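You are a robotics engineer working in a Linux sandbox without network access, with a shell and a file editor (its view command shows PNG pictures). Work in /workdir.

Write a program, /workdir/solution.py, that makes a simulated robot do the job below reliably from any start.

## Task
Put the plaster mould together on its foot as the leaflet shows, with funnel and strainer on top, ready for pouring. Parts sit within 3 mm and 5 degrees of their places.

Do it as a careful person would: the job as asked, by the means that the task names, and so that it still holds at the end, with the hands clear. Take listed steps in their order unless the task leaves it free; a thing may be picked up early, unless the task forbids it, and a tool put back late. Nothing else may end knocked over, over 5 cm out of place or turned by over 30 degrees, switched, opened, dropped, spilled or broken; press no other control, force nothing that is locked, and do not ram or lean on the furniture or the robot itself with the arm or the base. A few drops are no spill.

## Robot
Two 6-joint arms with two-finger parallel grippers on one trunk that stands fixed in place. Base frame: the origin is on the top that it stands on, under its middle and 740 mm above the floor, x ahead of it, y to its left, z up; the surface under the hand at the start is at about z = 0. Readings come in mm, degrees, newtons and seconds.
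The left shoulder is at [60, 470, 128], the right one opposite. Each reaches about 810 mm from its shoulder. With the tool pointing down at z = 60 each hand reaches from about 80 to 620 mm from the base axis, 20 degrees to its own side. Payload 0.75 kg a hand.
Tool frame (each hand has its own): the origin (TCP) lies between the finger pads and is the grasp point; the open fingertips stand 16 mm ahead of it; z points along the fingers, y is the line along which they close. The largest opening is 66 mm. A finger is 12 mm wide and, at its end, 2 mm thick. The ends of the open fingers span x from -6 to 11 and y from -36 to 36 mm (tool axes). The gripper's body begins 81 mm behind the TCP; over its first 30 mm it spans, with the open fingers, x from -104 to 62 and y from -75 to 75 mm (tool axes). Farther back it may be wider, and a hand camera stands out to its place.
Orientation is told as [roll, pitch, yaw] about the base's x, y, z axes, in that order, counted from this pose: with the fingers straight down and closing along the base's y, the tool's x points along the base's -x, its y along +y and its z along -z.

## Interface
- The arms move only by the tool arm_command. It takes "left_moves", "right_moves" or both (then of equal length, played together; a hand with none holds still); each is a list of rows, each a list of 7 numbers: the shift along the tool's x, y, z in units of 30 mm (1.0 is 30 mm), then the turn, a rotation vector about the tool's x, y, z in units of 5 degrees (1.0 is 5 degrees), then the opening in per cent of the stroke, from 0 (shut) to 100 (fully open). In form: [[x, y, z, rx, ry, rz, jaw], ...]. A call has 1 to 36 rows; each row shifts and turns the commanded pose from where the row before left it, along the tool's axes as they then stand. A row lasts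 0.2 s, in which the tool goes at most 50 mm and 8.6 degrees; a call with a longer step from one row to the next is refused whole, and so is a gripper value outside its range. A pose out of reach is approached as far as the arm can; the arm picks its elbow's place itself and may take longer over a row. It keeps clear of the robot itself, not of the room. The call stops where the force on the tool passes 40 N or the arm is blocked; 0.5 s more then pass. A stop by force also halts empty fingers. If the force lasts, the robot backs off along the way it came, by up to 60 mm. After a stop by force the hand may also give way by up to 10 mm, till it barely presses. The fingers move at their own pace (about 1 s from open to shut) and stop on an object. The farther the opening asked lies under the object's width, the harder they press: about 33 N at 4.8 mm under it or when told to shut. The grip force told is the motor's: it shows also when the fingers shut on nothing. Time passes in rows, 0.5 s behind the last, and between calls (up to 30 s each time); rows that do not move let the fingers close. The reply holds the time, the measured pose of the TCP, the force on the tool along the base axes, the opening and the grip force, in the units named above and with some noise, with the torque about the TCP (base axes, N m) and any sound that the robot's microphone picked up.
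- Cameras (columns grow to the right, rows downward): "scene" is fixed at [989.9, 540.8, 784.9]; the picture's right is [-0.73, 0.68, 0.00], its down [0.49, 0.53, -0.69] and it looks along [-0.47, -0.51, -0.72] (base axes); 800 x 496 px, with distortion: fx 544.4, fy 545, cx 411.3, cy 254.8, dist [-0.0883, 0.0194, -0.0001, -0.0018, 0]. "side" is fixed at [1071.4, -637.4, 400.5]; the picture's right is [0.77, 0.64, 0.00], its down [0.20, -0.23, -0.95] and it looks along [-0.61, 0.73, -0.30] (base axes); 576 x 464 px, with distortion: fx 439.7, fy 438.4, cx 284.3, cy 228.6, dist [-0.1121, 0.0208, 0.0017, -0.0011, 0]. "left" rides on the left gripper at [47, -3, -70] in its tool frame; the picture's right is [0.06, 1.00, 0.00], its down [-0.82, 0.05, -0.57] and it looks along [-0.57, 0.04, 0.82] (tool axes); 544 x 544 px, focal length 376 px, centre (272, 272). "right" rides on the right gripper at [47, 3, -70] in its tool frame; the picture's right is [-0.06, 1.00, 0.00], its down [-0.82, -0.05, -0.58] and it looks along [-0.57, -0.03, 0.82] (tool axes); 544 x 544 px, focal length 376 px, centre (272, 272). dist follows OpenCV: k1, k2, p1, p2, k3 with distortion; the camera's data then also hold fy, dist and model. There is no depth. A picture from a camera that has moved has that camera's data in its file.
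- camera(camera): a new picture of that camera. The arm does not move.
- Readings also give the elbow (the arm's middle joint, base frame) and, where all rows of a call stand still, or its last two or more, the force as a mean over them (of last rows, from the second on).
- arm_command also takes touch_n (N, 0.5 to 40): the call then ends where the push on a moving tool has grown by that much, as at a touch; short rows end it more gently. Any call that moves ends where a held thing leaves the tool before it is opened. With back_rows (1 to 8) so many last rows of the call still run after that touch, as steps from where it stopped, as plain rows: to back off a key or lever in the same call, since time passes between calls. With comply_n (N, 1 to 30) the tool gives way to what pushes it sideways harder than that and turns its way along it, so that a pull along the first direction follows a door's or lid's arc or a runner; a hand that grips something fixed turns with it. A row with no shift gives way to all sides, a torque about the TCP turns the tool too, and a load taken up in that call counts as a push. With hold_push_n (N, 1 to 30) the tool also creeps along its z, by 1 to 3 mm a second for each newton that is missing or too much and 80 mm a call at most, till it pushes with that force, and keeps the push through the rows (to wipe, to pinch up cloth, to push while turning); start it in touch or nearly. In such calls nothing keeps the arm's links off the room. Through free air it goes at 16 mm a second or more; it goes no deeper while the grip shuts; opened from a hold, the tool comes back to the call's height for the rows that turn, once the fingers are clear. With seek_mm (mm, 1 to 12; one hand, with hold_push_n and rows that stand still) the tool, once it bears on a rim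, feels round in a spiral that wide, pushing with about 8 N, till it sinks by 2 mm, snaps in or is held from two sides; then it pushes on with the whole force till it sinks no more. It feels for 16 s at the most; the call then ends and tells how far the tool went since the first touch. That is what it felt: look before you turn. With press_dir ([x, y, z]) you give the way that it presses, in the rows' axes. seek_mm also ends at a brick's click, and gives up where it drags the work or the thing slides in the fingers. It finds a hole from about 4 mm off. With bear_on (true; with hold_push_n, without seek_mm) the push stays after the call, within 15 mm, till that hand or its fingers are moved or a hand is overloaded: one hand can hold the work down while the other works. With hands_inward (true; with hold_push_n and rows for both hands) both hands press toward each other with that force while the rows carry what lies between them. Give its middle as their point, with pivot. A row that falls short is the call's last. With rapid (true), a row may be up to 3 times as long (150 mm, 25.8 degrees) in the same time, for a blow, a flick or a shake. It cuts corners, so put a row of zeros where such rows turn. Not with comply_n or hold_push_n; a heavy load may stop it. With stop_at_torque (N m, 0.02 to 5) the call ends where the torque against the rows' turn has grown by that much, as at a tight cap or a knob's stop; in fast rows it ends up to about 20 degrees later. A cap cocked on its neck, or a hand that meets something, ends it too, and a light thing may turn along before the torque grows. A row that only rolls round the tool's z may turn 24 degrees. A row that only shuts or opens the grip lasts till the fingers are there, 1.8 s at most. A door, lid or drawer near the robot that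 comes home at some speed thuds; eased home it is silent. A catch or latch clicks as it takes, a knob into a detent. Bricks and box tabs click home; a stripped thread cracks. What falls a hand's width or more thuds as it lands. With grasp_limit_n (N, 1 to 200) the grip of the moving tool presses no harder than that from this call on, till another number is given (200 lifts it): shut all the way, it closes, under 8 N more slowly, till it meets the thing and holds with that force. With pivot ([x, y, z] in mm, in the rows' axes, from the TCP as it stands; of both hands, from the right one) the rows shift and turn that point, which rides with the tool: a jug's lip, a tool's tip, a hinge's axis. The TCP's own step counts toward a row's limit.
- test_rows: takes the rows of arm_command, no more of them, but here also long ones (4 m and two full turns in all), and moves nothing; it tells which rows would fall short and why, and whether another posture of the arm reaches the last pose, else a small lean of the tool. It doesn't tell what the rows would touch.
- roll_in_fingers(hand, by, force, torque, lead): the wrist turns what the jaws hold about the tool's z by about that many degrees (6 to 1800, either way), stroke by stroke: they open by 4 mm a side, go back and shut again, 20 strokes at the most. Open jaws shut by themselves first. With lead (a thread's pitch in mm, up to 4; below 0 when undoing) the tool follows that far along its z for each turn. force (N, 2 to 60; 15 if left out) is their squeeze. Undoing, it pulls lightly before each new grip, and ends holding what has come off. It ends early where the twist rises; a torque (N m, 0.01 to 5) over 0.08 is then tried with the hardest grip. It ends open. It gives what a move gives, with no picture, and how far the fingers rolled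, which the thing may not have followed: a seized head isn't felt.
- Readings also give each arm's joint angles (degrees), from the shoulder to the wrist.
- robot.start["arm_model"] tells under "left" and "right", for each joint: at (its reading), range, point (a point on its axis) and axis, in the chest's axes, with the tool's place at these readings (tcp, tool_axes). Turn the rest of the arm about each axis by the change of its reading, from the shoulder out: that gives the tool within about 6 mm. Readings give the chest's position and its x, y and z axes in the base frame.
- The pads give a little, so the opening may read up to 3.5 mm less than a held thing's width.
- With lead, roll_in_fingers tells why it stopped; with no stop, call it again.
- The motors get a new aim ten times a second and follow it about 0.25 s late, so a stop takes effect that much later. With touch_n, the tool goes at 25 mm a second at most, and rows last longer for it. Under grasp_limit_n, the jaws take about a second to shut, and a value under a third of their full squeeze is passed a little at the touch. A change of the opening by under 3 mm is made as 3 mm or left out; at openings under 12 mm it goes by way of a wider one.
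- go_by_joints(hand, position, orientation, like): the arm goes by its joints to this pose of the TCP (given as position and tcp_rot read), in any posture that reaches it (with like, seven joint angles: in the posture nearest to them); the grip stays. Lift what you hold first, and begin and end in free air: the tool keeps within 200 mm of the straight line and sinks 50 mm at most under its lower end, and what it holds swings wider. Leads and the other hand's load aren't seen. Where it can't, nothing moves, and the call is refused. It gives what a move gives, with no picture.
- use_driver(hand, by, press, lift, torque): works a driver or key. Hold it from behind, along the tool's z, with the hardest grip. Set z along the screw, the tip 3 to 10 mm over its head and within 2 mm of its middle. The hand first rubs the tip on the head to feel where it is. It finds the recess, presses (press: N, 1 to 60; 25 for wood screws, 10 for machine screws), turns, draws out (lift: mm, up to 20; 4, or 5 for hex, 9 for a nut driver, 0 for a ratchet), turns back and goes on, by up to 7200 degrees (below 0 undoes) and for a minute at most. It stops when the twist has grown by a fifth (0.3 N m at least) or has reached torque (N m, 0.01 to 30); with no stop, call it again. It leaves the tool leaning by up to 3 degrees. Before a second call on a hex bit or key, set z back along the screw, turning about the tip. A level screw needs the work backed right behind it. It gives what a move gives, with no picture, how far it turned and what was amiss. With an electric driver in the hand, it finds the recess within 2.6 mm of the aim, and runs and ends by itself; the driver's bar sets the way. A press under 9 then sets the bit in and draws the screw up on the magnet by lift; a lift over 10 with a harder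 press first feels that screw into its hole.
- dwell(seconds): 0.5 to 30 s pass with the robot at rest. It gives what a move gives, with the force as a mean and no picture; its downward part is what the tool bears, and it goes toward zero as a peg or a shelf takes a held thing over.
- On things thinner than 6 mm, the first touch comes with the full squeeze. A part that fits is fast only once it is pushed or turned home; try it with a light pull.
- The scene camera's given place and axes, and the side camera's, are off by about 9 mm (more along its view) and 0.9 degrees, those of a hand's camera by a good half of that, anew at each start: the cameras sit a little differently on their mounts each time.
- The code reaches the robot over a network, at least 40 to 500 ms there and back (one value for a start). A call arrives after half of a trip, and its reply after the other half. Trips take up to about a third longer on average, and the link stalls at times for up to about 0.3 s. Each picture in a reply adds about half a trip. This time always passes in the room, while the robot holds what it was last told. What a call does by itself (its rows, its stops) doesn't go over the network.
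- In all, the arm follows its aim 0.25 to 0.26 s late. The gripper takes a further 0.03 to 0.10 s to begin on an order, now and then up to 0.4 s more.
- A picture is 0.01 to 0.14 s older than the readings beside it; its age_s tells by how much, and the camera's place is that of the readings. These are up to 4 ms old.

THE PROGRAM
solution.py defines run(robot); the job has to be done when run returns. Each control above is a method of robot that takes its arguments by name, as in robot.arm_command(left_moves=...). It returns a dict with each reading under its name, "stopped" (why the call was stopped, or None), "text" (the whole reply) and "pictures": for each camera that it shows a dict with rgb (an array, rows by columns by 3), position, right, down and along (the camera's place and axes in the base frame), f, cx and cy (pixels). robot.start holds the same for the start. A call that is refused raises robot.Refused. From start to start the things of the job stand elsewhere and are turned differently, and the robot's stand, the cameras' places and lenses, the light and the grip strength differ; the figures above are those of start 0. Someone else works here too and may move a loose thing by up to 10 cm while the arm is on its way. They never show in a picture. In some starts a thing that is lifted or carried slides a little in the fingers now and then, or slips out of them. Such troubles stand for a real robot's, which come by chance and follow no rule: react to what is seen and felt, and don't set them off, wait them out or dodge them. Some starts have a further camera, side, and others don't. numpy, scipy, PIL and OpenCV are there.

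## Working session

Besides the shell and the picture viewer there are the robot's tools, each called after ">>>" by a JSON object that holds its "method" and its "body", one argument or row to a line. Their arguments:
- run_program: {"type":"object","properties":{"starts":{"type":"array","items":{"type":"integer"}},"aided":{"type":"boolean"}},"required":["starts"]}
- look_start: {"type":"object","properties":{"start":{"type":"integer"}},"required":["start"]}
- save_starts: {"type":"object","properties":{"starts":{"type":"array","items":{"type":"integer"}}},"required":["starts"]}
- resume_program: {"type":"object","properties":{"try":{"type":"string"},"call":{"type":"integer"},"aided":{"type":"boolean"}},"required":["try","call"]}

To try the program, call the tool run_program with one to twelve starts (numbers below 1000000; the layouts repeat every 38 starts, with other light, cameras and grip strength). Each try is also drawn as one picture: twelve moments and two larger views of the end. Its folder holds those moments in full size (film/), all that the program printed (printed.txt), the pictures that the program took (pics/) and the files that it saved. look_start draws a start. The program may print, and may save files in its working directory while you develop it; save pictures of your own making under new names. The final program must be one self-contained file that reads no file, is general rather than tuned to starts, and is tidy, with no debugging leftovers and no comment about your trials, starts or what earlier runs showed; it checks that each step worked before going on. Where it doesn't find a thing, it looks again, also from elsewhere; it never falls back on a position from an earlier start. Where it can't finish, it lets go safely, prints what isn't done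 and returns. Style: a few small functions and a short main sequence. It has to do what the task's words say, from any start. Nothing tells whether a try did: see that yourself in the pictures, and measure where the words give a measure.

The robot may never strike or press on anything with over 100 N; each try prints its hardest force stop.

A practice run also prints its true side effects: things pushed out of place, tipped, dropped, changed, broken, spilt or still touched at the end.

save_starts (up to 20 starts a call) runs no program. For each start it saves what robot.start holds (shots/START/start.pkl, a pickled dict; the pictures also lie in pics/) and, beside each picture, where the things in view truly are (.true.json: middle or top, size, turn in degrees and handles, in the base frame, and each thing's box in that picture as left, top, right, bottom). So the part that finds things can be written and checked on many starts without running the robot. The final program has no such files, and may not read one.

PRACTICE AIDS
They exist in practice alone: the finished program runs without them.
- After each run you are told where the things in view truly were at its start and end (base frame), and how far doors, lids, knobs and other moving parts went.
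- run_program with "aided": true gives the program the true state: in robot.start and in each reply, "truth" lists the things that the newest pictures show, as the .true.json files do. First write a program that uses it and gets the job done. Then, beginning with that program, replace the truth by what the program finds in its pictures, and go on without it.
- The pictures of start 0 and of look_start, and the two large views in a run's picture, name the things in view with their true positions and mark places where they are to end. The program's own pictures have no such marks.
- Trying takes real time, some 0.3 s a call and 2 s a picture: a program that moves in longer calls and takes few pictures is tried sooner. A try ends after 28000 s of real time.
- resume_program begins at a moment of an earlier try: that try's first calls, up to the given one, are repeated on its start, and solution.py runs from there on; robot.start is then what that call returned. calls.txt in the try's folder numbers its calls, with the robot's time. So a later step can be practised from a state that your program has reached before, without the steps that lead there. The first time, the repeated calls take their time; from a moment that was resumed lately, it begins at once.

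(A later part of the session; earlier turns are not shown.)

```bash
cd /workdir; cat src/50_room.py src/55_grips.py
```

```text
# ---------------------------------------------------------------- keeping clear

HAND_BOXES = np.array([[(-104, -75, -135), (62, 75, -81)], [(30, -22, -95), (66, 22, -56)]], float)
HAND_CORNERS = np.array([np.where([k & 1, k & 2, k & 4], high, low) for low, high in HAND_BOXES for k in range(8)])
LIFTS = [rise * np.array([0, -1 - fold, 2 * fold, 0, -fold, 0]) for rise in (4, 8, 13, 19, 27) for fold in (0, 0.8)]


class Bench:
    """The two hands, the parts found so far, and those of them that are built into the mould."""

    def __init__(self, robot):
        self.robot, self.hands = robot, [Hand(robot, "left"), Hand(robot, "right")]
        self.hands[0].other, self.hands[1].other = self.hands[::-1]
        self.things, self.built = [], []
        self.spots, self.boards = set(), set()    # grid places of bare table and of boards
        self.middle, self.lost = 0.0, None        # the y of the foot; where a part went missing
        self.votes = -0.01 * norm(LEAFLET_GUESSES[:, :2, 3] - (290, 0), axis=1)
        self.checked = True                       # the mould has been inspected since its last change
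        self.setbacks, self.searched = 0, False   # the troubles of this step; a search of it was in vain
        self.chance = np.random.default_rng(0)

    @property
    def leaflet(self):
        return LEAFLET_GUESSES[self.votes.argmax()]

    @property
    def foot(self):
        return self.built[0]

    @property
    def loose(self):
        return [thing for thing in self.things if thing not in self.built + [hand.load for hand in self.hands]]

    def forget(self, thing):
        """Drops a part that is no longer where it was thought to be, unless a hand has it."""
        if thing in self.loose:
            self.things.remove(thing)
            self.lost = thing.pivot

    def whims(self, count):
        """Small random costs, which grow with the setbacks, so that what failed is done another way."""
        return self.chance.random(count) * min(1.5, 0.4 * self.setbacks)

    def obstacles(self, hand, skip=()):
        """Points to keep clear of, each followed by the room to leave round it: the leaflet, the
        parts and, if a hand is given, the other arm."""
        card = on_card(np.linspace(-1, 1, 15)[:, None] * (LEAFLET_HALF_WIDTH + 15), np.linspace(0, LEAFLET_HEIGHT, 10))
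        groups = [roomy(apply(self.leaflet, card), 5)]
        groups += [roomy(apply(thing.pose, thing.shape.sparse), 0) for thing in self.things
                   if thing not in skip and not (hand and thing is hand.load)]
        return np.vstack(groups + ([arm_points(hand.other, hand.other.pose)] if hand else []))


def roomy(points, room):
    return np.insert(np.array(points, float), 3, room, axis=1)


def arm_points(hand, pose, width=None):
    body = [(x, y, z) for x in np.linspace(-104, 62, 5) for y in np.linspace(-75, 75, 5) for z in (-81, -135)]
    body += [(x, y, z) for x in (-25, 25) for y in (-45, 45) for z in (-45, -190)] + [(55, 0, -56)]
    fingers = np.vstack([fingertips((width or hand.width) + 0.5 * back) - (0, 0, back) for back in (0, 12, 24, 36)])
    forearm = np.linspace(hand.links(hand.joints(pose))[0], apply(pose, (0, 0, -HAND_LENGTH)), 8)
    return np.vstack([roomy(apply(pose, body), 12), roomy(apply(pose, fingers), 3), roomy(forearm, 60)])


def fingertips(opening):
    return np.array([(x, side * (opening / 2 + 2), 16) for x in (-1.4, 8.6) for side in (-1, 1)])


def box_gap(points, low, high):
    return np.maximum(low - points, points - high).max(-1)


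def rod_gap(points, starts, ends):
    ways, offsets = (ends - starts)[:, None], points - starts[:, None]
    share = np.clip((offsets * ways).sum(-1) / (ways ** 2).sum(-1), 0, 1)
    return norm(offsets - share[..., None] * ways, axis=-1)


def clearance(hand, joints, opening, obstacles):
    """For each posture, how far the arm, its gripper and its load stay from obstacles, boards and its pedestal."""
    elbows, poses = hand.links(joints)
    wrists, points = poses[:, :3, 3] - HAND_LENGTH * poses[:, :3, 2], obstacles[:, :3]
    local = (points - poses[:, None, :3, 3]) @ poses[:, :3, :3]
    x, back, out = local[..., 0], 16 - local[..., 2], abs(local[..., 1]) - np.reshape(opening, (-1, 1)) / 2
    gaps = [np.max([-back, back - 100, -out, out - 2 - 0.45 * back, -1.4 - 0.36 * back - x, x - 8.6 - 0.25 * back], 0),
            box_gap(local, (-45, -45, -230), (45, 45, -81)), rod_gap(points, elbows, wrists) - 45]
    gaps += [box_gap(local, *box) for box in HAND_BOXES]
    if hand.load:
        hull = hand.load.shape.hull
        gaps.append(box_gap(apply(hand.grasp, local), hull.min(0), hull.max(0)))
    lowest = np.minimum((poses[:, 2, :3] @ HAND_CORNERS.T).min(1) + poses[:, 2, 3], wrists[:, 2] - 45)
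    tool_out, wrist_out = norm(np.array([poses[:, :2, 3], wrists[:, :2]]) - hand.shoulder[:2], axis=2)
    around = (np.min(gaps, 0) - obstacles[:, 3]).min(1)
    return np.min([around, lowest - BOARD_TOP + 4, tool_out - 150, wrist_out - 20], 0)


def joint_margin(joints):
    return np.minimum(joints - JOINT_RANGE[0], JOINT_RANGE[1] - joints).min(-1)


def way_clearance(hand, corners, obstacles):
    """How far a way through these postures stays from everything, with more room asked in its middle."""
    counts = [int(abs(b - a).dot([1, 1, 0.8, 0.4, 0.4, 0.25]) / 3) + 2 for a, b in zip(corners, corners[1:])]
    joints = np.vstack([np.linspace(a, b, n) for a, b, n in zip(corners, corners[1:], counts)])
    gaps, poses = clearance(hand, joints, max(hand.width, 1), obstacles), hand.links(joints)[1]
    low = apply(inv(hand.grasp), hand.load.shape.sparse) if hand.load else fingertips(hand.width)
    gaps = np.minimum(gaps, (poses[:, 2, :3] @ low.T).min(1) + poses[:, 2, 3] - BOARD_TOP + 4)
    from_ends = [gaps[end] - 3 + 0.12 * norm(poses[:, :3, 3] - poses[end, :3, 3], axis=1) for end in (0, -1)]
    return (gaps - np.minimum(np.minimum(*from_ends), 16)).min()


def plain_ways(start, end):
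    """Ways from one posture to another: straight, then lifted more and more."""
    yield [start, end]
    for up in LIFTS:
        yield from ([start, start + up, end + up, end], [start, start + up, end], [start, end + up, end])


def ways(bench, hand, end):
    """Ways to a posture, the plain ones before the roundabout ones. A load that is far out is first
    drawn in from the table's edge."""
    start, out = hand.posture, hand.load.pivot[0] - bench.foot.pivot[0] if hand.load else 0
    if out > 90:
        yield from ([start, *way] for way in plain_ways(hand.joints(shift(20 - out, 0, 10) @ hand.pose), end))
    yield from plain_ways(start, end)
    for up in 12 * LIFTS:
        between = (start + end) / 2 + 1.5 * up + bench.chance.normal(0, [18, 14, 14, 20, 20, 20])
        yield [start, start + up, between, end + up, end]


def travel(bench, hand, *goals):
    """Takes the hand to the first of the goals that a clear way leads to. The other hand makes
    room if it is in the way."""
    other = hand.other
    for last_chance in (bool(other.load) or np.allclose(goals[0], home(hand)), True):
        obstacles, room = bench.obstacles(hand), 3 if last_chance else 10 if hand.load else 55
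        for end in hand.joints(np.array(goals)):
            if clearance(hand, end[None], hand.width, arm_points(other, other.pose))[0] > room:
                for corners in ways(bench, hand, end):
                    if joint_margin(np.array(corners[1:])).min() > -5 and way_clearance(hand, corners, obstacles) >= 0:
                        return hand.swing(corners[1:])
        if last_chance:
            raise Trouble(f"no clear way for the {hand.side} arm")
        travel(bench, other, home(other))


def looking(hand, eye, target, roll=0, top=UP):
    """The tool pose with the camera at the eye and aimed at the target."""
    along = unit(np.subtract(target, eye))
    right = unit(np.cross(along, top))
    return make_pose(np.column_stack([right, np.cross(along, right), along]), eye) @ turn("z", roll) @ inv(hand.mount)


def overhead(hand, x, y):
    """The pose nearest to a place from which the camera looks down on it."""
    for back in range(0, 200, 25):
        eye = np.array([x - back, y + back * np.sign(hand.shoulder[1] - y), 410])
        for roll in (0, 15, -15, 30, -30):
            pose = looking(hand, eye, (x + 30, y, 0), roll, top=(1, 0, 0))
            if joint_margin(hand.joints(pose)) > 3:
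                return pose
    raise Trouble(f"the {hand.side} hand cannot look there")


def home(hand):
    return overhead(hand, 400, 0.8 * hand.shoulder[1])


def viewpoints(bench, hand, thing, tools):
    """The poses from which the hand's camera best sees a thing and the mould, while the other
    hand is at any of the tool poses. The far ones come last."""
    centre = (thing.pivot + [*bench.foot.pivot[:2], thing.pivot[2] / 2]) / 2
    eyes = [apply(shift(*centre) @ turn("z", azimuth) @ turn("y", -rise), (distance, 0, 0))
            for azimuth in range(0, 360, 15)
            for rise, distance in ((22, 215), (35, 215), (48, 230), (30, 270), (32, 330))]
    poses = np.array([[looking(hand, eye, centre, roll) for roll in range(0, 360, 45)] for eye in eyes])
    joints = hand.joints(poses)
    obstacles = np.vstack([bench.obstacles(hand), roomy(apply(thing.pose, thing.shape.sparse), 25)]
                          + [arm_points(hand.other, tool) for tool in tools])
    ease = np.minimum(joint_margin(joints), 15) - 0.03 * abs(joints - hand.posture)[..., 3:].sum(-1)
    reachable = joint_margin(joints) > 3
    reachable[reachable] = clearance(hand, joints[reachable], FULL_OPENING, obstacles) > 20
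    ease[~reachable] = -np.inf
    view, options = copy.copy(hand.last_view), []
    for row in np.flatnonzero(reachable.any(1)):
        pose = poses[row, ease[row].argmax()]
        view.pose = pose @ hand.mount
        view.blockers = [Thing(Gripper(FULL_OPENING, 2), inv(hand.mount)),
                         Thing(Gripper(35, 3), inv(view.pose) @ tools[0])]
        seen = [len(visible_edges(view, t, [thing, *bench.built], every=4)) for t in (thing, bench.foot)]
        steepness, distance = np.clip(unit(eyes[row] - thing.pivot)[2], 0.1, 0.62), norm(eyes[row] - centre)
        merit = seen[0] * seen[1] ** 0.3 * steepness * (60 + ease[row].max()) / (distance if distance < 300 else 800)
        options.append((merit / (1 + bench.whims(1)[0]), pose))
    if not options:
        raise Trouble(f"the {hand.side} hand has nowhere to look from")
    return [pose for _, pose in sorted(options, key=lambda option: -option[0])[:8]]


# ---------------------------------------------------------------- choosing grips and routes

# A grip's poses are the tool's in the part's frame: on closing, once it holds, and on the way in.
Grip = namedtuple("Grip", "pose held width opening lead_in cost seats")
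Route = namedtuple("Route", "cost hand grip path kind")
NO_ROUTE, cost_of = Route(np.inf, None, None, None, None), attrgetter("cost")
STAND_OFF, LIFT = 45, 25
DETOUR_COST, SECOND_DETOUR_COST, DEAD_END_COST = 1.5, 6, 20


def pinches(frames, leans, depth, width, cost=0.0, seats=True):
    """Grips that come along the z of each frame, close along its y and lean about that. The
    fingertips go depth beyond the frame's origin."""
    poses = [(frame @ turn("y", lean) @ turn("z", flip) @ shift(-3.6, 0, depth - 16), lean)
             for frame in frames for lean in leans for flip in (0, 180)]
    return [Grip(pose, pose, width, min(width + 16, FULL_OPENING), pose @ shift(z=-26), cost + (lean / 30) ** 2, seats)
            for pose, lean in poses]


def across(azimuth, radius, z):
    """A frame that looks down on a part and closes along its radius."""
    return turn("z", azimuth) @ shift(radius, 0, z) @ turn("x", 180) @ turn("z", 90)


def astride(azimuth, radius, z):
    """A frame that looks down on a lug or handle and closes across it."""
    return turn("z", azimuth) @ shift(radius, 0, z) @ turn("y", 180)


def edge_grips(side, roll, depth):
    """Grips for a wall on its back: they come down steeply on one edge, and it rolls into line."""
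    frame, cost = across(45 * side, 41.5, 37), roll / 20 + (6 - depth) / 3
    grips = pinches([frame @ turn("y", 90 * side)], range(-60, 61, 12), depth, 19, cost, seats=False)
    steeper = nudged(np.eye(4), np.array([0, 0, 0, 0, 0, roll * side]), frame[:3, 3])
    return [grip._replace(pose=steeper @ grip.pose, lead_in=steeper @ grip.lead_in, opening=40) for grip in grips]


def scoop_grips(end, width, cost):
    """Grips for a wall on its face: one fingertip slides along the table and under one of its ends,
    which tips up into line."""
    tip = shift(11.4, 0, 45) @ end @ shift(z=30.5)
    grips = pinches([tip @ turn("y", 31) @ across(0, FULL_OPENING / 2, 0)], [0], 0, width, cost, seats=False)
    held = pinches([tip @ across(0, width / 2 + 5.5, 0)], [0], 0, width)
    return [grip._replace(held=level.pose, lead_in=shift(*apply(end, (3, 0, 18))) @ grip.pose, opening=FULL_OPENING)
            for grip, level in zip(grips, held)]


FLIP = turn("x", 180)
SCOOPS = scoop_grips(np.eye(4), 31, 5) + scoop_grips(FLIP, 33, 6)
DRAGS = [grip for roll in (-24, -12, 0, 12, 24) for z in (18, 36, 54) for grip in pinches(
    [turn("z", roll) @ shift(46, 0, z) @ turn("y", -90)], range(-45, 46, 15), 0, 46, abs(roll) / 20 + abs(z - 36) / 50)]
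GRIPS = {
    WALL: [grip for a in range(-14, 15, 7) for lean in range(-42, 43, 6)
           for grip in pinches([across(a, 30.6, 83)], [lean], 11.5 - (lean / 27) ** 2, 33, (a / 20) ** 2)]
    + [grip for side in (-1, 1) for roll, depth in ((0, 6), (15, 6), (28, 6), (33, 1))
       for grip in edge_grips(side, roll, depth)] + SCOOPS,
    HOOP: pinches([astride(a, 63, 9) for a in (0, 180)], range(-9, 55, 9), 3, 13.5)
    + pinches([across(a, 49.2, 18) for a in (45, 90, 135, 225, 270, 315)], (-20, 0, 20), 9, 2.4, 2, seats=False),
    COLLAR: pinches([across(a, 0, 20) for a in range(0, 360, 15)], (0, 12, 24, 36, 48), 4, 58)
    + pinches([across(a, 0, 17) @ FLIP for a in range(0, 360, 15)], (0, 24, 48, 70, 90), 4, 58, seats=False),
    FUNNEL: pinches([across(a, 39, 60) for a in range(0, 360, 30)], range(-48, 49, 12), 6, 4)
    + pinches([across(a, 0, 9) @ FLIP for a in range(0, 360, 30)], (0, 20, 40, 60, 80), 4, 26.8, seats=False),
    STRAINER: pinches([astride(0, 58, 18)], range(-36, 55, 9), 3, 11.8)
    + pinches([across(a, 37.7, 14) for a in range(60, 301, 60)], (-20, 0, 20), 7, 11, 2, seats=False)
    + pinches([astride(0, 82, 17) @ FLIP], range(-45, 46, 15), 2, 11.8, seats=False),
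}


def grip_costs(hand, shape, paths, grips, obstacles, slack=0):
    """What it costs to bring a shape along each of the paths by each of the grips; inf where the
    hand cannot follow a path, or has no room at its end, open or shut. A hand that has made its
    grip is allowed more slack."""
    slack += 4 * bool(hand.load)
    grasps = np.array([grip.pose for grip in grips])
    openings, widths = np.array([(grip.opening, grip.width) for grip in grips]).T
    poses, *before = np.swapaxes(paths, 0, 1)[::-1, :, None]
    tools = poses @ grasps
    joints = hand.joints(np.array([tools, tools @ shift(z=-STAND_OFF), *(pose @ grasps for pose in before)]))
    margin = joint_margin(joints).min(0)
    floors = (poses[..., 2, :3] @ shape.hull.T).min(-1) + poses[..., 2, 3]
    tips = tools[..., 2, :] @ (3.6, 0, 16, 1) - 5 * abs(tools[..., 2, 0]) - (openings / 2 + 2) * abs(tools[..., 2, 1])
    costs = np.where((margin > -slack) & (tips > floors - 1 - slack / 2), np.maximum(0, 1 - margin / 12), np.inf)
    rows, columns = np.nonzero(np.isfinite(costs))
    bare = copy.copy(hand)
    bare.load = None
    for first in range(0, len(rows), 100):
        row, column = rows[first:first + 100], columns[first:first + 100]
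        gap = np.min([clearance(bare, joints[stage, row, column], jaws[column], obstacles)
                      for stage, jaws in ((0, openings), (0, widths), (1, openings))], 0)
        costs[row, column] += np.where(gap > 4 - slack, np.maximum(0, 1 - gap / 20), np.inf)
    return costs


def cheapest(hand, shape, paths, grips, costs, obstacles):
    """For each path, the cheapest of the grips with their costs that also serves for it, and that cost."""
    usable = np.flatnonzero(np.isfinite(costs))
    if not len(usable):
        return [None] * len(paths), np.full(len(paths), np.inf)
    held = [grips[k]._replace(pose=grips[k].held) for k in usable]
    totals = grip_costs(hand, shape, paths, held, obstacles) + costs[usable]
    return [grips[k] for k in usable[totals.argmin(1)]], totals.min(1)


def from_above(pose):
    return [shift(z=LIFT) @ pose, pose]


def stages(bench, thing, kind):
    """The poses in which a thing may change grips, the nearest to the mould first: level or upright
    in the air, at rest on the bare table, or put aside in any way."""
    shape = thing.shape
    if kind == "air":
        places = [(x, bench.middle + y, z) for x in (400, 470) for y in (-170, -90, 0, 90, 170) for z in (160, 230)]
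        turns = [turn("z", yaw) @ turn("y", 90) @ turn("z", spin)
                 for yaw in (-110, -70, 70, 110) for spin in (0, 90, 180, 270)]
        turns += [turn("z", yaw) for yaw in range(0, 360, 30)]
    else:
        places = sorted(bench.spots)
        rests = [thing.pose, np.eye(4), *shape.rests] if kind == "aside" else shape.rests[:1]
        turns = [turn("z", yaw) @ shape.grounded(rest) for rest in rests for yaw in range(0, 360, 15 * len(rests))]
    others, chosen = bench.obstacles(None, [thing])[:, :3], []
    room = norm(apply(turns[0], shape.hull)[:, :2], axis=1).max() + 16
    for place in sorted(places, key=lambda place: norm(place - bench.foot.pivot) + 0.3 * norm(place - thing.pivot)):
        gap = norm((others - place)[:, :2], axis=1)[others[:, 2] > place[2] - 70].min(initial=999)
        if gap > room and all(norm(np.subtract(place, old)) > 35 for old in chosen):
            chosen.append(place)
    return [shift(*place) @ pose for place in chosen[:20] for pose in turns]


def onward(route, shape, finishes, obstacles):
    """What it costs to take a shape on from the end of a route. finishes tells, for each hand, what
    each grip costs from there."""
    if route.kind == "air":
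        taker, giver = route.hand.other, arm_points(route.hand, route.path[-1] @ route.grip.held, route.grip.width)
        return cheapest(taker, shape, [route.path], GRIPS[shape], finishes[taker], np.vstack([obstacles, giver]))[1][0]
    return min(DEAD_END_COST, *(cheapest(hand, shape, [route.path], GRIPS[shape], costs, obstacles)[1][0]
                                for hand, costs in finishes.items()))


def detour(bench, thing, kind, starts, finishes):
    """The cheapest route to a change of grips. starts holds each hand's grips and what they cost so far."""
    paths, obstacles = [from_above(pose) for pose in stages(bench, thing, kind)], bench.obstacles(None, [thing])
    extra = DETOUR_COST + np.linspace(0, 0.7, len(paths)) + bench.whims(len(paths))
    best, routes = NO_ROUTE, []
    for hand, grips, costs in starts if paths else ():
        chosen, totals = cheapest(hand, thing.shape, paths, grips, costs, obstacles)
        routes += [Route(cost, hand, grip, path, kind) for cost, grip, path in zip(totals + extra, chosen, paths)]
    for route in sorted(routes, key=cost_of):
        if route.cost + min(DEAD_END_COST, *(costs.min() for costs in finishes.values())) < best.cost:
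            total = route.cost + onward(route, thing.shape, finishes, obstacles)
            best = min(best, route._replace(cost=total), key=cost_of)
    return best


def lying_costs(bench, lies, floor, obstacles):
    """What it costs to scoop up a wall that lies on its face at each x, y and yaw."""
    poses = np.array([[shift(x, y, floor) @ turn("z", yaw) @ WALL.rests[2]] for x, y, yaw in lies])
    return np.min([grip_costs(hand, WALL, poses, SCOOPS, obstacles) for hand in bench.hands], (0, 2))


def awkwardness(bench, thing, lies, obstacles):
    """How ill each x, y and yaw suits a wall on its face: at worst, how far it is from one that suits."""
    spots = sorted(bench.spots, key=lambda spot: norm(thing.pivot - spot))[:80:2]
    goals = np.array([(x, y, yaw) for x, y, _ in spots for yaw in range(0, 360, 15)])
    ways = goals - lies[:, None]
    onwards = norm(ways[..., :2], axis=2) / 50 + abs(wrap(ways[..., 2])) / 30 + lying_costs(bench, goals, 0, obstacles)
    return np.minimum(onwards.min(1).clip(0, 20) + 1.5, lying_costs(bench, lies, floor_under(thing), obstacles))


def harmless(path, obstacles):
    """Whether a lying wall comes no closer to the obstacles along a path than is safe or than it is."""
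    gaps = [box_gap(apply(inv(pose), obstacles[:, :3])[:, 1:], (-44, 0), (44, 90)).min() for pose in path]
    return min(gaps) > min(gaps[0] - 1, 5)


def drags(bench, thing):
    """Each hand's route that drags a wall on its face toward where it can be scooped up."""
    obstacles, yaw = surroundings(bench, thing, bench.hands[0]), bearing(-thing.pose[:3, 2])
    moves = np.array([(*apply(turn("z", yaw + way + bend * length / 2), (length, 0, 0)), 0, 0, bend * length)
                      for way in range(0, 360, 30) for length in (40, 70) for bend in (-1, -0.5, 0, 0.5, 1)])
    paths = np.array([[nudged(thing.pose, share * move, thing.pivot) for share in np.linspace(0, 1, 7)]
                      for move in moves])
    safe = [harmless(path, obstacles) for path in paths]
    lies = [(*thing.pivot[:2], yaw) + share * move[[0, 1, 5]] for move in moves[safe] for share in (0.6, 0.8, 0.95)]
    effort = awkwardness(bench, thing, np.array(lies), obstacles).reshape(-1, 3).sum(1) + bench.whims(sum(safe))
    paths = paths[safe]
    for hand in bench.hands:
        rolls = hand.joints(paths[:, [0, -1], None] @ np.array([grip.pose for grip in DRAGS]))[..., 5]
        before = grip_costs(hand, WALL, [from_above(thing.pose)], DRAGS, obstacles) + [grip.cost for grip in DRAGS]
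        during = np.maximum(*(grip_costs(hand, WALL, part, DRAGS, obstacles) for part in (paths[:, :4], paths)))
        costs = np.where(abs(rolls[:, 1] - rolls[:, 0]) < 180, before + during + effort[:, None], np.inf)
        path, grip = np.unravel_index(costs.argmin(), costs.shape)
        yield Route(costs.min(), hand, DRAGS[grip], paths[path], "drag")


def floor_under(thing):
    return apply(thing.pose, thing.shape.hull)[:, 2].min()


def on_mould(bench, thing):
    return thing in bench.loose and norm((thing.pivot - bench.foot.pivot)[:2]) < 50


def surroundings(bench, thing, hand):
    """What to keep clear of in gripping a thing, its neighbours in more detail. A wall that lies on
    the table is gripped so low that the boards count too."""
    skip = [thing, *bench.built] if on_mould(bench, thing) else [thing]
    groups = [bench.obstacles(hand if hand.other.load else None, skip)]
    groups += [roomy(apply(other.pose, other.shape.dense), 0) for other in bench.things
               if other not in skip and norm(other.pivot - thing.pivot) < 140]
    floor = floor_under(thing)
    if thing.shape is WALL and tilt_of(thing.pose) > 45 and floor < BOARD_TOP / 2:
        groups += [(x, y, floor + BOARD_TOP, 0) for x, y, _ in bench.boards if norm(thing.pivot[:2] - (x, y)) < 220]
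    return np.vstack(groups)


def drops(bench, grips, seat):
    """For each grip, how far over the seat a part has to be let go for the fingers to stay clear of
    the mould; inf if that is too far."""
    skin = np.vstack([apply(inv(seat) @ place_of(bench, thing), thing.shape.skin) for thing in bench.built[-2:]])

    def clear(grip, drop):
        return not Gripper(grip.width, 0).contains(apply(inv(shift(z=drop - 1) @ grip.held), skin)).any()

    return np.array([next((drop for drop in (0, 1.5, 3) if grip.seats and clear(grip, drop)), np.inf)
                     for grip in grips])


def plan(bench, thing, paths, kinds=("seat", "table", "air"), handing_over=False):
    """The cheapest route for a thing: by one of the paths into its seat, or to a change of grips."""
    shape, grips, beside = thing.shape, GRIPS[thing.shape], bench.obstacles(None, [thing, *bench.built])
    own = np.array([grip.cost for grip in grips]) + bench.whims(len(grips))
    holders, routes = [hand for hand in bench.hands if hand.load is thing], [NO_ROUTE]
    misfit = drops(bench, grips, paths[0][-1]) / 2
    if holders and not handing_over:
        starts = [(hand, [hand.grip._replace(held=hand.grasp)], np.zeros(1)) for hand in holders]
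        misfit_now = drops(bench, [holders[0].grip], paths[0][-1]) / 2
    else:
        misfit_now, lift = misfit, [from_above(thing.pose)]
        starts = [(hand, grips, own + grip_costs(hand, shape, lift, grips, surroundings(bench, thing, hand))[0])
                  for hand in bench.hands if not hand.load]
    for kind in kinds:
        if kind == "seat":
            for hand, choice, costs in starts:
                chosen, totals = cheapest(hand, shape, paths, choice, costs + misfit_now, beside)
                routes.append(Route(totals.min(), hand, chosen[totals.argmin()], paths[totals.argmin()], kind))
        else:
            most = SECOND_DETOUR_COST if kind == "air" else np.inf
            finishes = {hand: own + misfit + grip_costs(hand, shape, paths, grips, beside).min(0, initial=most)
                        for hand in bench.hands}
            routes.append(detour(bench, thing, kind, starts, finishes))
        best = min(routes, key=cost_of)
        if best.cost < (3 + bench.setbacks / 2 if kind == "seat" and not holders else DEAD_END_COST):
            break
    if not best.hand and not holders and shape is WALL and thing.pose[2, 0] > 0.75 and bench.spots:
        routes += drags(bench, thing)
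    return min(routes, key=cost_of)
```

```bash
cd /workdir; cat src/60_look.py src/70_skills.py
```

```text
# ---------------------------------------------------------------- looking

PARTS = {FOOT: 1, WALL: 3, HOOP: 1, COLLAR: 1, FUNNEL: 1, STRAINER: 1}


class MouldAstray(Trouble):
    """The mould does not show where it should."""


class NotFound(Trouble):
    """A search of the whole table was in vain."""


def lacking(things):
    return [shape for shape, count in PARTS.items() if sum(thing.shape is shape for thing in things) < count]


def standing(thing):
    """Where a thing that stands on either end is bound to be: level, on the table or a board."""
    axis = thing.pose[:3, 2] * np.sign(thing.pose[2, 2])
    level = nudged(thing.pose, np.r_[0, 0, 0, np.degrees(np.cross(axis, UP))], thing.pivot)
    return shift(z=(0 if thing.shape is FOOT else 7) - apply(level, thing.shape.hull)[:, 2].min()) @ level


def level_by(hand, view, found):
    """Learns the hand's error from those of the things found that stand upright."""
    level = [thing for thing in found if thing.shape not in (HOOP, STRAINER) and abs(thing.pose[2, 2]) > 0.99]
    if level:
        for thing in found:
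            height = 1 if thing.shape is FOOT else 4
            thing.doubt = doubt(30, 30, height, 0.3, 0.3, 8) if thing in level else loose(thing.shape, 30)
        priors = [view.pose] + [standing(thing) if thing in level else thing.pose for thing in found]
        view.doubt_left = adjust([view], found, (3, 3, 2, 2), [view, *found], priors)
        hand.learn(view)


def survey_view(bench, hand):
    """Finds anew all loose parts that the hand has in plain view."""
    view = hand.view()
    placed = bench.built and view.shows(view.project(bench.foot.pivot), 60) and take_bearings(bench, hand, view, 45)
    mark_colours(view)
    if placed:
        bench.votes = 0.9 * bench.votes + leaflet_votes(view)
    mark_work_area(view, bench.leaflet)
    known = [thing for thing in bench.things if thing not in bench.loose]
    elusive = lacking(bench.things) if bench.setbacks > 1 else []
    guesses = [guess for shape in lacking(known) for guess in resting_things(shape, leaning=shape in elusive)]
    found = find_parts(view, guesses, known)
    if not placed:
        level_by(hand, view, found)
    bench.things = known + [old for old in bench.loose if not in_plain_view(view, old)
                            and all(norm(old.pivot - new.pivot) > 30 for new in found)]
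    for thing in sorted(found, key=lambda thing: thing.score):
        if thing.shape not in lacking(bench.things):
            alike = [old for old in bench.loose if old.shape is thing.shape]
            bench.things.remove(min(alike, key=lambda old: norm(old.pivot - thing.pivot) + 1000 * (old in found)))
        bench.things.append(thing)
    bench.spots |= bare_spots(view)
    bench.boards = board_spots(view, bench.boards)


def look_down(bench, hand, x, y):
    hand.opening = FULL_OPENING
    travel(bench, hand, *(overhead(hand, x + dx, y + dy) for dx, dy in ((0, 0), (-40, 0), (0, 50), (0, -50))))
    survey_view(bench, hand)


def find_foot(bench):
    """Finds the foot, by which both hands take their bearings from then on."""
    for x, y in [(x, y) for x in (400, 330, 480) for y in (-20, 60, -120, 160)]:
        hand = bench.hands[y < 0]
        look_down(bench, hand, x, y)
        bench.things = [thing for thing in bench.things if thing.shape is FOOT]
        if bench.things:
            bench.built = list(bench.things)
            bench.foot.pose, bench.middle = shift(*bench.foot.pose[:2, 3]), bench.foot.pose[1, 3]
            locate(bench, hand, 12)
            look_down(bench, hand.other, 400, bench.middle + 0.1 * hand.other.shoulder[1])
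            return
    raise NotFound("the foot is not to be found")


def find_mould(bench):
    """Looks for the mould from above, in case it has been moved."""
    hand = min(bench.hands, key=lambda hand: (bool(hand.load), norm(hand.shoulder - bench.foot.pivot)))
    x, y = bench.foot.pivot[:2]
    travel(bench, hand.other, home(hand.other))
    travel(bench, hand, *(overhead(hand, x - 70, y + share * hand.shoulder[1]) for share in (0.05, 0.15, 0.3)))
    view = hand.view()
    view.doubt = doubt(60, 60, 4, 0.3, 0.3, 0.3)
    if track(view, bench.built, view, 115, bench.things) < 0.4:
        raise MouldAstray("the mould is not to be found")
    for thing in bench.built:
        thing.pose = shift(*(view.expected - view.pose)[:2, 3]) @ thing.pose


def survey(bench, step):
    """Looks down from place after place while parts are missing: first near a lost one and at what
    may be it. Only for the part of the step does it search the whole table, and once that has been
    in vain, also for one that has fallen onto something."""
    stations, hints = [(400, bench.middle + y) for y in (290, -290, 420, -420, 150, -150)], []
    if bench.lost is not None:
        stations[:0] = bench.lost[:2] + [(-50, 0), (30, 0), (-110, 0), (-30, 110), (-30, -110)]
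    stations += [(x, y) for x in (330, 480) for y in (-500, -360, -220, -80, 80, 220, 360, 500)]
    for count, (x, y) in enumerate(stations):
        if not lacking(bench.things) or spares(bench, step) and count >= 4 + len(hints):
            bench.lost = None
            return
        hand = bench.hands[int(y < 0)]
        look_down(bench, hand, x, y)
        view, seat = hand.last_view, places(bench, step)[0][:3, 3]
        if bench.searched and not spares(bench, step):
            bench.things += (find_leaning(view, step.shape, bench.leaflet, bench.things)
                             or find_perched(view, step.shape, seat, bench.things))[:1]
        for hint in unexplained(view, bench.things) if bench.lost is not None and lacking(bench.things) else ():
            bench.spots -= spots_near(bench, hint, 100)
            if len(hints) < 4 and all(norm(hint - old) > 40 for old in hints):
                hints.append(hint)
                stations.insert(count + 1, hint[:2] - (60, 0))
    raise NotFound(f"no {step.shape.name} is to be found")


def spots_near(bench, place, distance):
    return {spot for spot in bench.spots if norm((place - spot)[:2]) < distance}


def spares(bench, step):
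    return [thing for thing in bench.loose if thing.shape is step.shape]


def sight(bench, view, thing, reach, lean=None):
    """Finds a thing anew in a view, up to reach mm from where it is thought to be."""
    before = thing.pose
    thing.doubt = loose(thing.shape, reach) if lean is None else doubt(reach, reach, reach, lean, lean, lean)
    if track(view, [thing], thing, reach, bench.things) < 0.45:
        thing.pose = before
        return False
    return True


def take_bearings(bench, hand, view, reach):
    """Places a view by the mould in it, and learns the hand's error from that. Tells whether it did."""
    if track(view, bench.built, view, reach, bench.things) < 0.35:
        view.pose = view.expected
        return False
    hand.learn(view)
    return True


def locate(bench, hand, reach):
    """A view from the hand, placed by the mould in it."""
    view = hand.view()
    if not take_bearings(bench, hand, view, reach):
        raise MouldAstray("the mould is not where it was")
    return view


def see_hold(bench, hand, view, reach, lean=4):
    """Corrects how the load sits in the hand by a view of it. Tells whether it was seen."""
    seen = sight(bench, view, hand.load, reach, lean) or sight(bench, view, hand.load, 30, 10)
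    hand.grasp = inv(hand.load.pose) @ hand.pose
    return seen


def measure(bench, unsettled):
    """Fits the mould's parts to the last view from each hand. All but the unsettled ones are known
    to lie level in their seats."""
    views = [hand.last_view for hand in bench.hands]
    parts = [thing for thing in bench.built[1:] if thing not in unsettled] + unsettled
    for thing in parts:
        thing.doubt = doubt(2, 2, 2, 2, 2, 2) if thing in unsettled else doubt(1.3, 1.3, 0.3, 0.2, 0.2, 1.5)
    priors = [view.pose for view in views] + [place_of(bench, thing) for thing in parts]
    adjust(views, [bench.foot, *parts], (9, 7, 5, 4, 3, 2, 2), views + parts, priors, others=bench.things)


def watch(bench, hand, reach):
    """Lets the other hand see where the hand's load truly is. The strainer has much play in its
    seat, so both hands look at that."""
    if not see_hold(bench, hand, locate(bench, hand.other, 3), reach, 3):
        raise Trouble(f"the {hand.load.shape.name} is not seen in the hand")
    if hand.load.shape is STRAINER:
        view = hand.view()
        if track(view, [*bench.built, hand.load], view, 8) > 0.35:
            measure(bench, [hand.load])
            hand.grasp = inv(hand.load.pose) @ hand.pose


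# ---------------------------------------------------------------- taking and placing

def holds(hand):
    return hand.width > max(0.6, hand.grip.width / 2 - 2)


def check_hold(hand):
    if not holds(hand):
        raise Trouble(f"the {hand.load.shape.name} is not in the fingers")


def close_in(bench, hand, thing, grip):
    """Brings the open fingers round a thing, under the hand's own camera."""
    hand.opening = FULL_OPENING
    travel(bench, hand, thing.pose @ grip.pose @ shift(z=-STAND_OFF))
    expected = thing.pivot
    for reach, stage in ((25, grip.lead_in), (8, grip.pose), (3, grip.pose), (3, grip.pose)):
        seen = sight(bench, hand.view(), thing, reach) and thing.score > 0.56 - 0.04 * bench.setbacks
        if not seen or norm(thing.pivot - expected) > 22 + 4 * bench.setbacks:
            bench.forget(thing)
            raise Trouble(f"the {thing.shape.name} is not where it was")
        if np.isinf(grip_costs(hand, thing.shape, [[thing.pose]], [grip], surroundings(bench, thing, hand), 6)):
            raise Trouble(f"the {thing.shape.name} does not lie as it seemed")
        if norm((thing.pose @ grip.pose - hand.pose)[:3, 3]) < 2:
            break
        hand.opening = grip.opening if stage is grip.pose else FULL_OPENING
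        hand.settle(thing.pose @ stage)


def take(bench, hand, thing, grip):
    """Grips a thing and lifts it, or takes it over from the other hand."""
    close_in(bench, hand, thing, grip)
    grasp = inv(thing.pose) @ hand.pose @ inv(grip.pose) @ grip.held
    hand.set_opening(0)
    hand.load, hand.grip, hand.grasp = thing, grip, grasp
    check_hold(hand)
    if hand.other.load is thing:
        let_go(hand.other)
    else:
        hand.slide(shift(z=LIFT if grip.held is grip.pose else 3 * LIFT) @ hand.pose)
    check_hold(hand)
    see_hold(bench, hand, hand.view(), *((5, 4) if grip.held is grip.pose else (15, 12)))


def let_go(hand):
    hand.set_opening(min(hand.width + 14, FULL_OPENING))
    hand.load = None
    hand.slide(hand.pose @ shift(z=-STAND_OFF), pace=8)


def set_down(bench, hand, path):
    """Stands the load on the table, lowering it till the arm no longer follows."""
    travel(bench, hand, path[0] @ hand.grasp)
    check_hold(hand)
    see_hold(bench, hand, hand.view(), 8)
    hand.settle(shift(z=11) @ path[-1] @ hand.grasp, 2)
    if hand.load.pose[2, 3] > path[-1][2, 3] + 21:
        bench.spots -= spots_near(bench, hand.load.pivot, 70)
        raise Trouble(f"something lies where the {hand.load.shape.name} is to stand")
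    for height in range(3, -22, -4):
        tool = shift(z=height) @ path[-1] @ hand.grasp
        hand.slide(tool, pace=3, free=False)
        if hand.pose[2, 3] > tool[2, 3] + 5:
            break
    let_go(hand)


def drag(bench, thing, route):
    """Moves a wall that lies on its face, pressing on it with the fingertips astride its back."""
    hand = route.hand
    close_in(bench, hand, thing, route.grip)
    bench.forget(thing)
    pressing = thing.pose @ shift(-19) @ route.grip.pose
    hand.slide(pressing, pace=4, free=False)
    move = step_between(route.path[0], route.path[-1], thing.pivot)
    hand.follow(hand.joints(np.array([nudged(pressing, share * move, thing.pivot) for share in eased(24)])), free=False)
    hand.opening = FULL_OPENING
    hand.slide(shift(z=STAND_OFF) @ hand.pose)


def miss(thing, goal):
    """How far a part is from the goal, in the goal's axes: mm at its middle, then degrees."""
    step = step_between(np.eye(4), inv(goal) @ thing.pose, thing.shape.middle)
    if not thing.shape.spin:
        step[3:] = np.degrees(np.cross(UP, (inv(goal) @ thing.pose)[:3, 2]))
    return step


def steer(bench, hand, goal, within):
    """Brings the load to a pose in free air, under the other hand's camera."""
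    for attempt in range(7):
        if joint_margin(hand.joints(goal @ hand.grasp)) < -6:
            break
        hand.settle(goal @ hand.grasp)
        check_hold(hand)
        watch(bench, hand, 6)
        if norm(miss(hand.load, goal) * [1, 1, 0.3, 0.7, 0.7, 0.6]) < within + 0.15 * attempt:
            return
    raise Trouble(f"the {hand.load.shape.name} cannot be brought over its seat")


def lower_in(bench, hand, seat, depth):
    """Lowers the load into its seat, which holds it once it is within depth of the bottom. Where it
    comes down off centre or is caught on the rim, it is raised a little and centred anew."""
    push, lead = 1.0, np.zeros(2)
    for attempt in range(6):
        hand.slide(seat @ shift(*lead, -push) @ hand.grasp, pace=3, free=False)
        check_hold(hand)
        watch(bench, hand, 6)
        off = miss(hand.load, seat)
        centred = norm(off[:2]) < 1.6 + 0.3 * attempt and norm(off[3:]) < 2.5 + 0.5 * attempt
        if centred and off[2] < (min(2.5, depth) if attempt < 3 else depth):
            return
        if centred and off[2] < max(depth, 5):
            push = min(push + min(off[2], 4), 9)
        else:
            push, lead = min(push + 1, 4), np.clip(lead - 0.5 * off[:2], -1.5, 1.5)
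            steer(bench, hand, shift(z=off[2] + 4) @ seat, 1.4)
    raise Trouble(f"the {hand.load.shape.name} does not go into its seat")


def fit_in(bench, hand, path, step):
    """Brings the load along the path into its seat while the other hand watches, and lets go."""
    thing, seat = hand.load, path[-1]
    tools = [pose @ hand.grasp for pose in (path[-2], path[0], seat)] + [seat @ hand.grasp @ shift(z=-STAND_OFF)]
    if norm(miss(thing, seat)[:2]) < 10 and norm(miss(thing, seat)[3:]) < 25:
        path = [thing.pose, *path[-2:]]
    else:
        travel(bench, hand, path[0] @ hand.grasp)
    hand.other.opening = FULL_OPENING
    travel(bench, hand.other, *viewpoints(bench, hand.other, Thing(thing.shape, path[-2]), tools))
    locate(bench, hand.other, 25)
    check_hold(hand)
    watch(bench, hand, 20)
    for pose in path[1:-1]:
        steer(bench, hand, pose, 1.4 if pose is path[-2] else 2.6)
    drop = drops(bench, [hand.grip], seat)[0]
    lower_in(bench, hand, shift(z=drop) @ seat, step.depth - drop)
    thing.step = step
    bench.built.append(thing)
    bench.checked = False
    let_go(hand)
    thing.pose = shift(z=seat[2, 3] - thing.pose[2, 3]) @ thing.pose


def back_off(bench, hand):
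    """Frees a hand from where trouble left it. A load is lifted, or forgotten if it is gone."""
    hand.set_opening(hand.opening)
    if hand.load and not holds(hand):
        thing, hand.load = hand.load, None
        bench.forget(thing)
    if hand.load:
        if hand.pose[2, 3] < 240:
            hand.slide(shift(z=LIFT) @ hand.pose, free=False)
        see_hold(bench, hand, hand.view(), 10)
    elif hand.opening < FULL_OPENING or clearance(hand, hand.posture[None], hand.width, bench.obstacles(hand))[0] < 12:
        let_go(hand)
        hand.opening = FULL_OPENING
```

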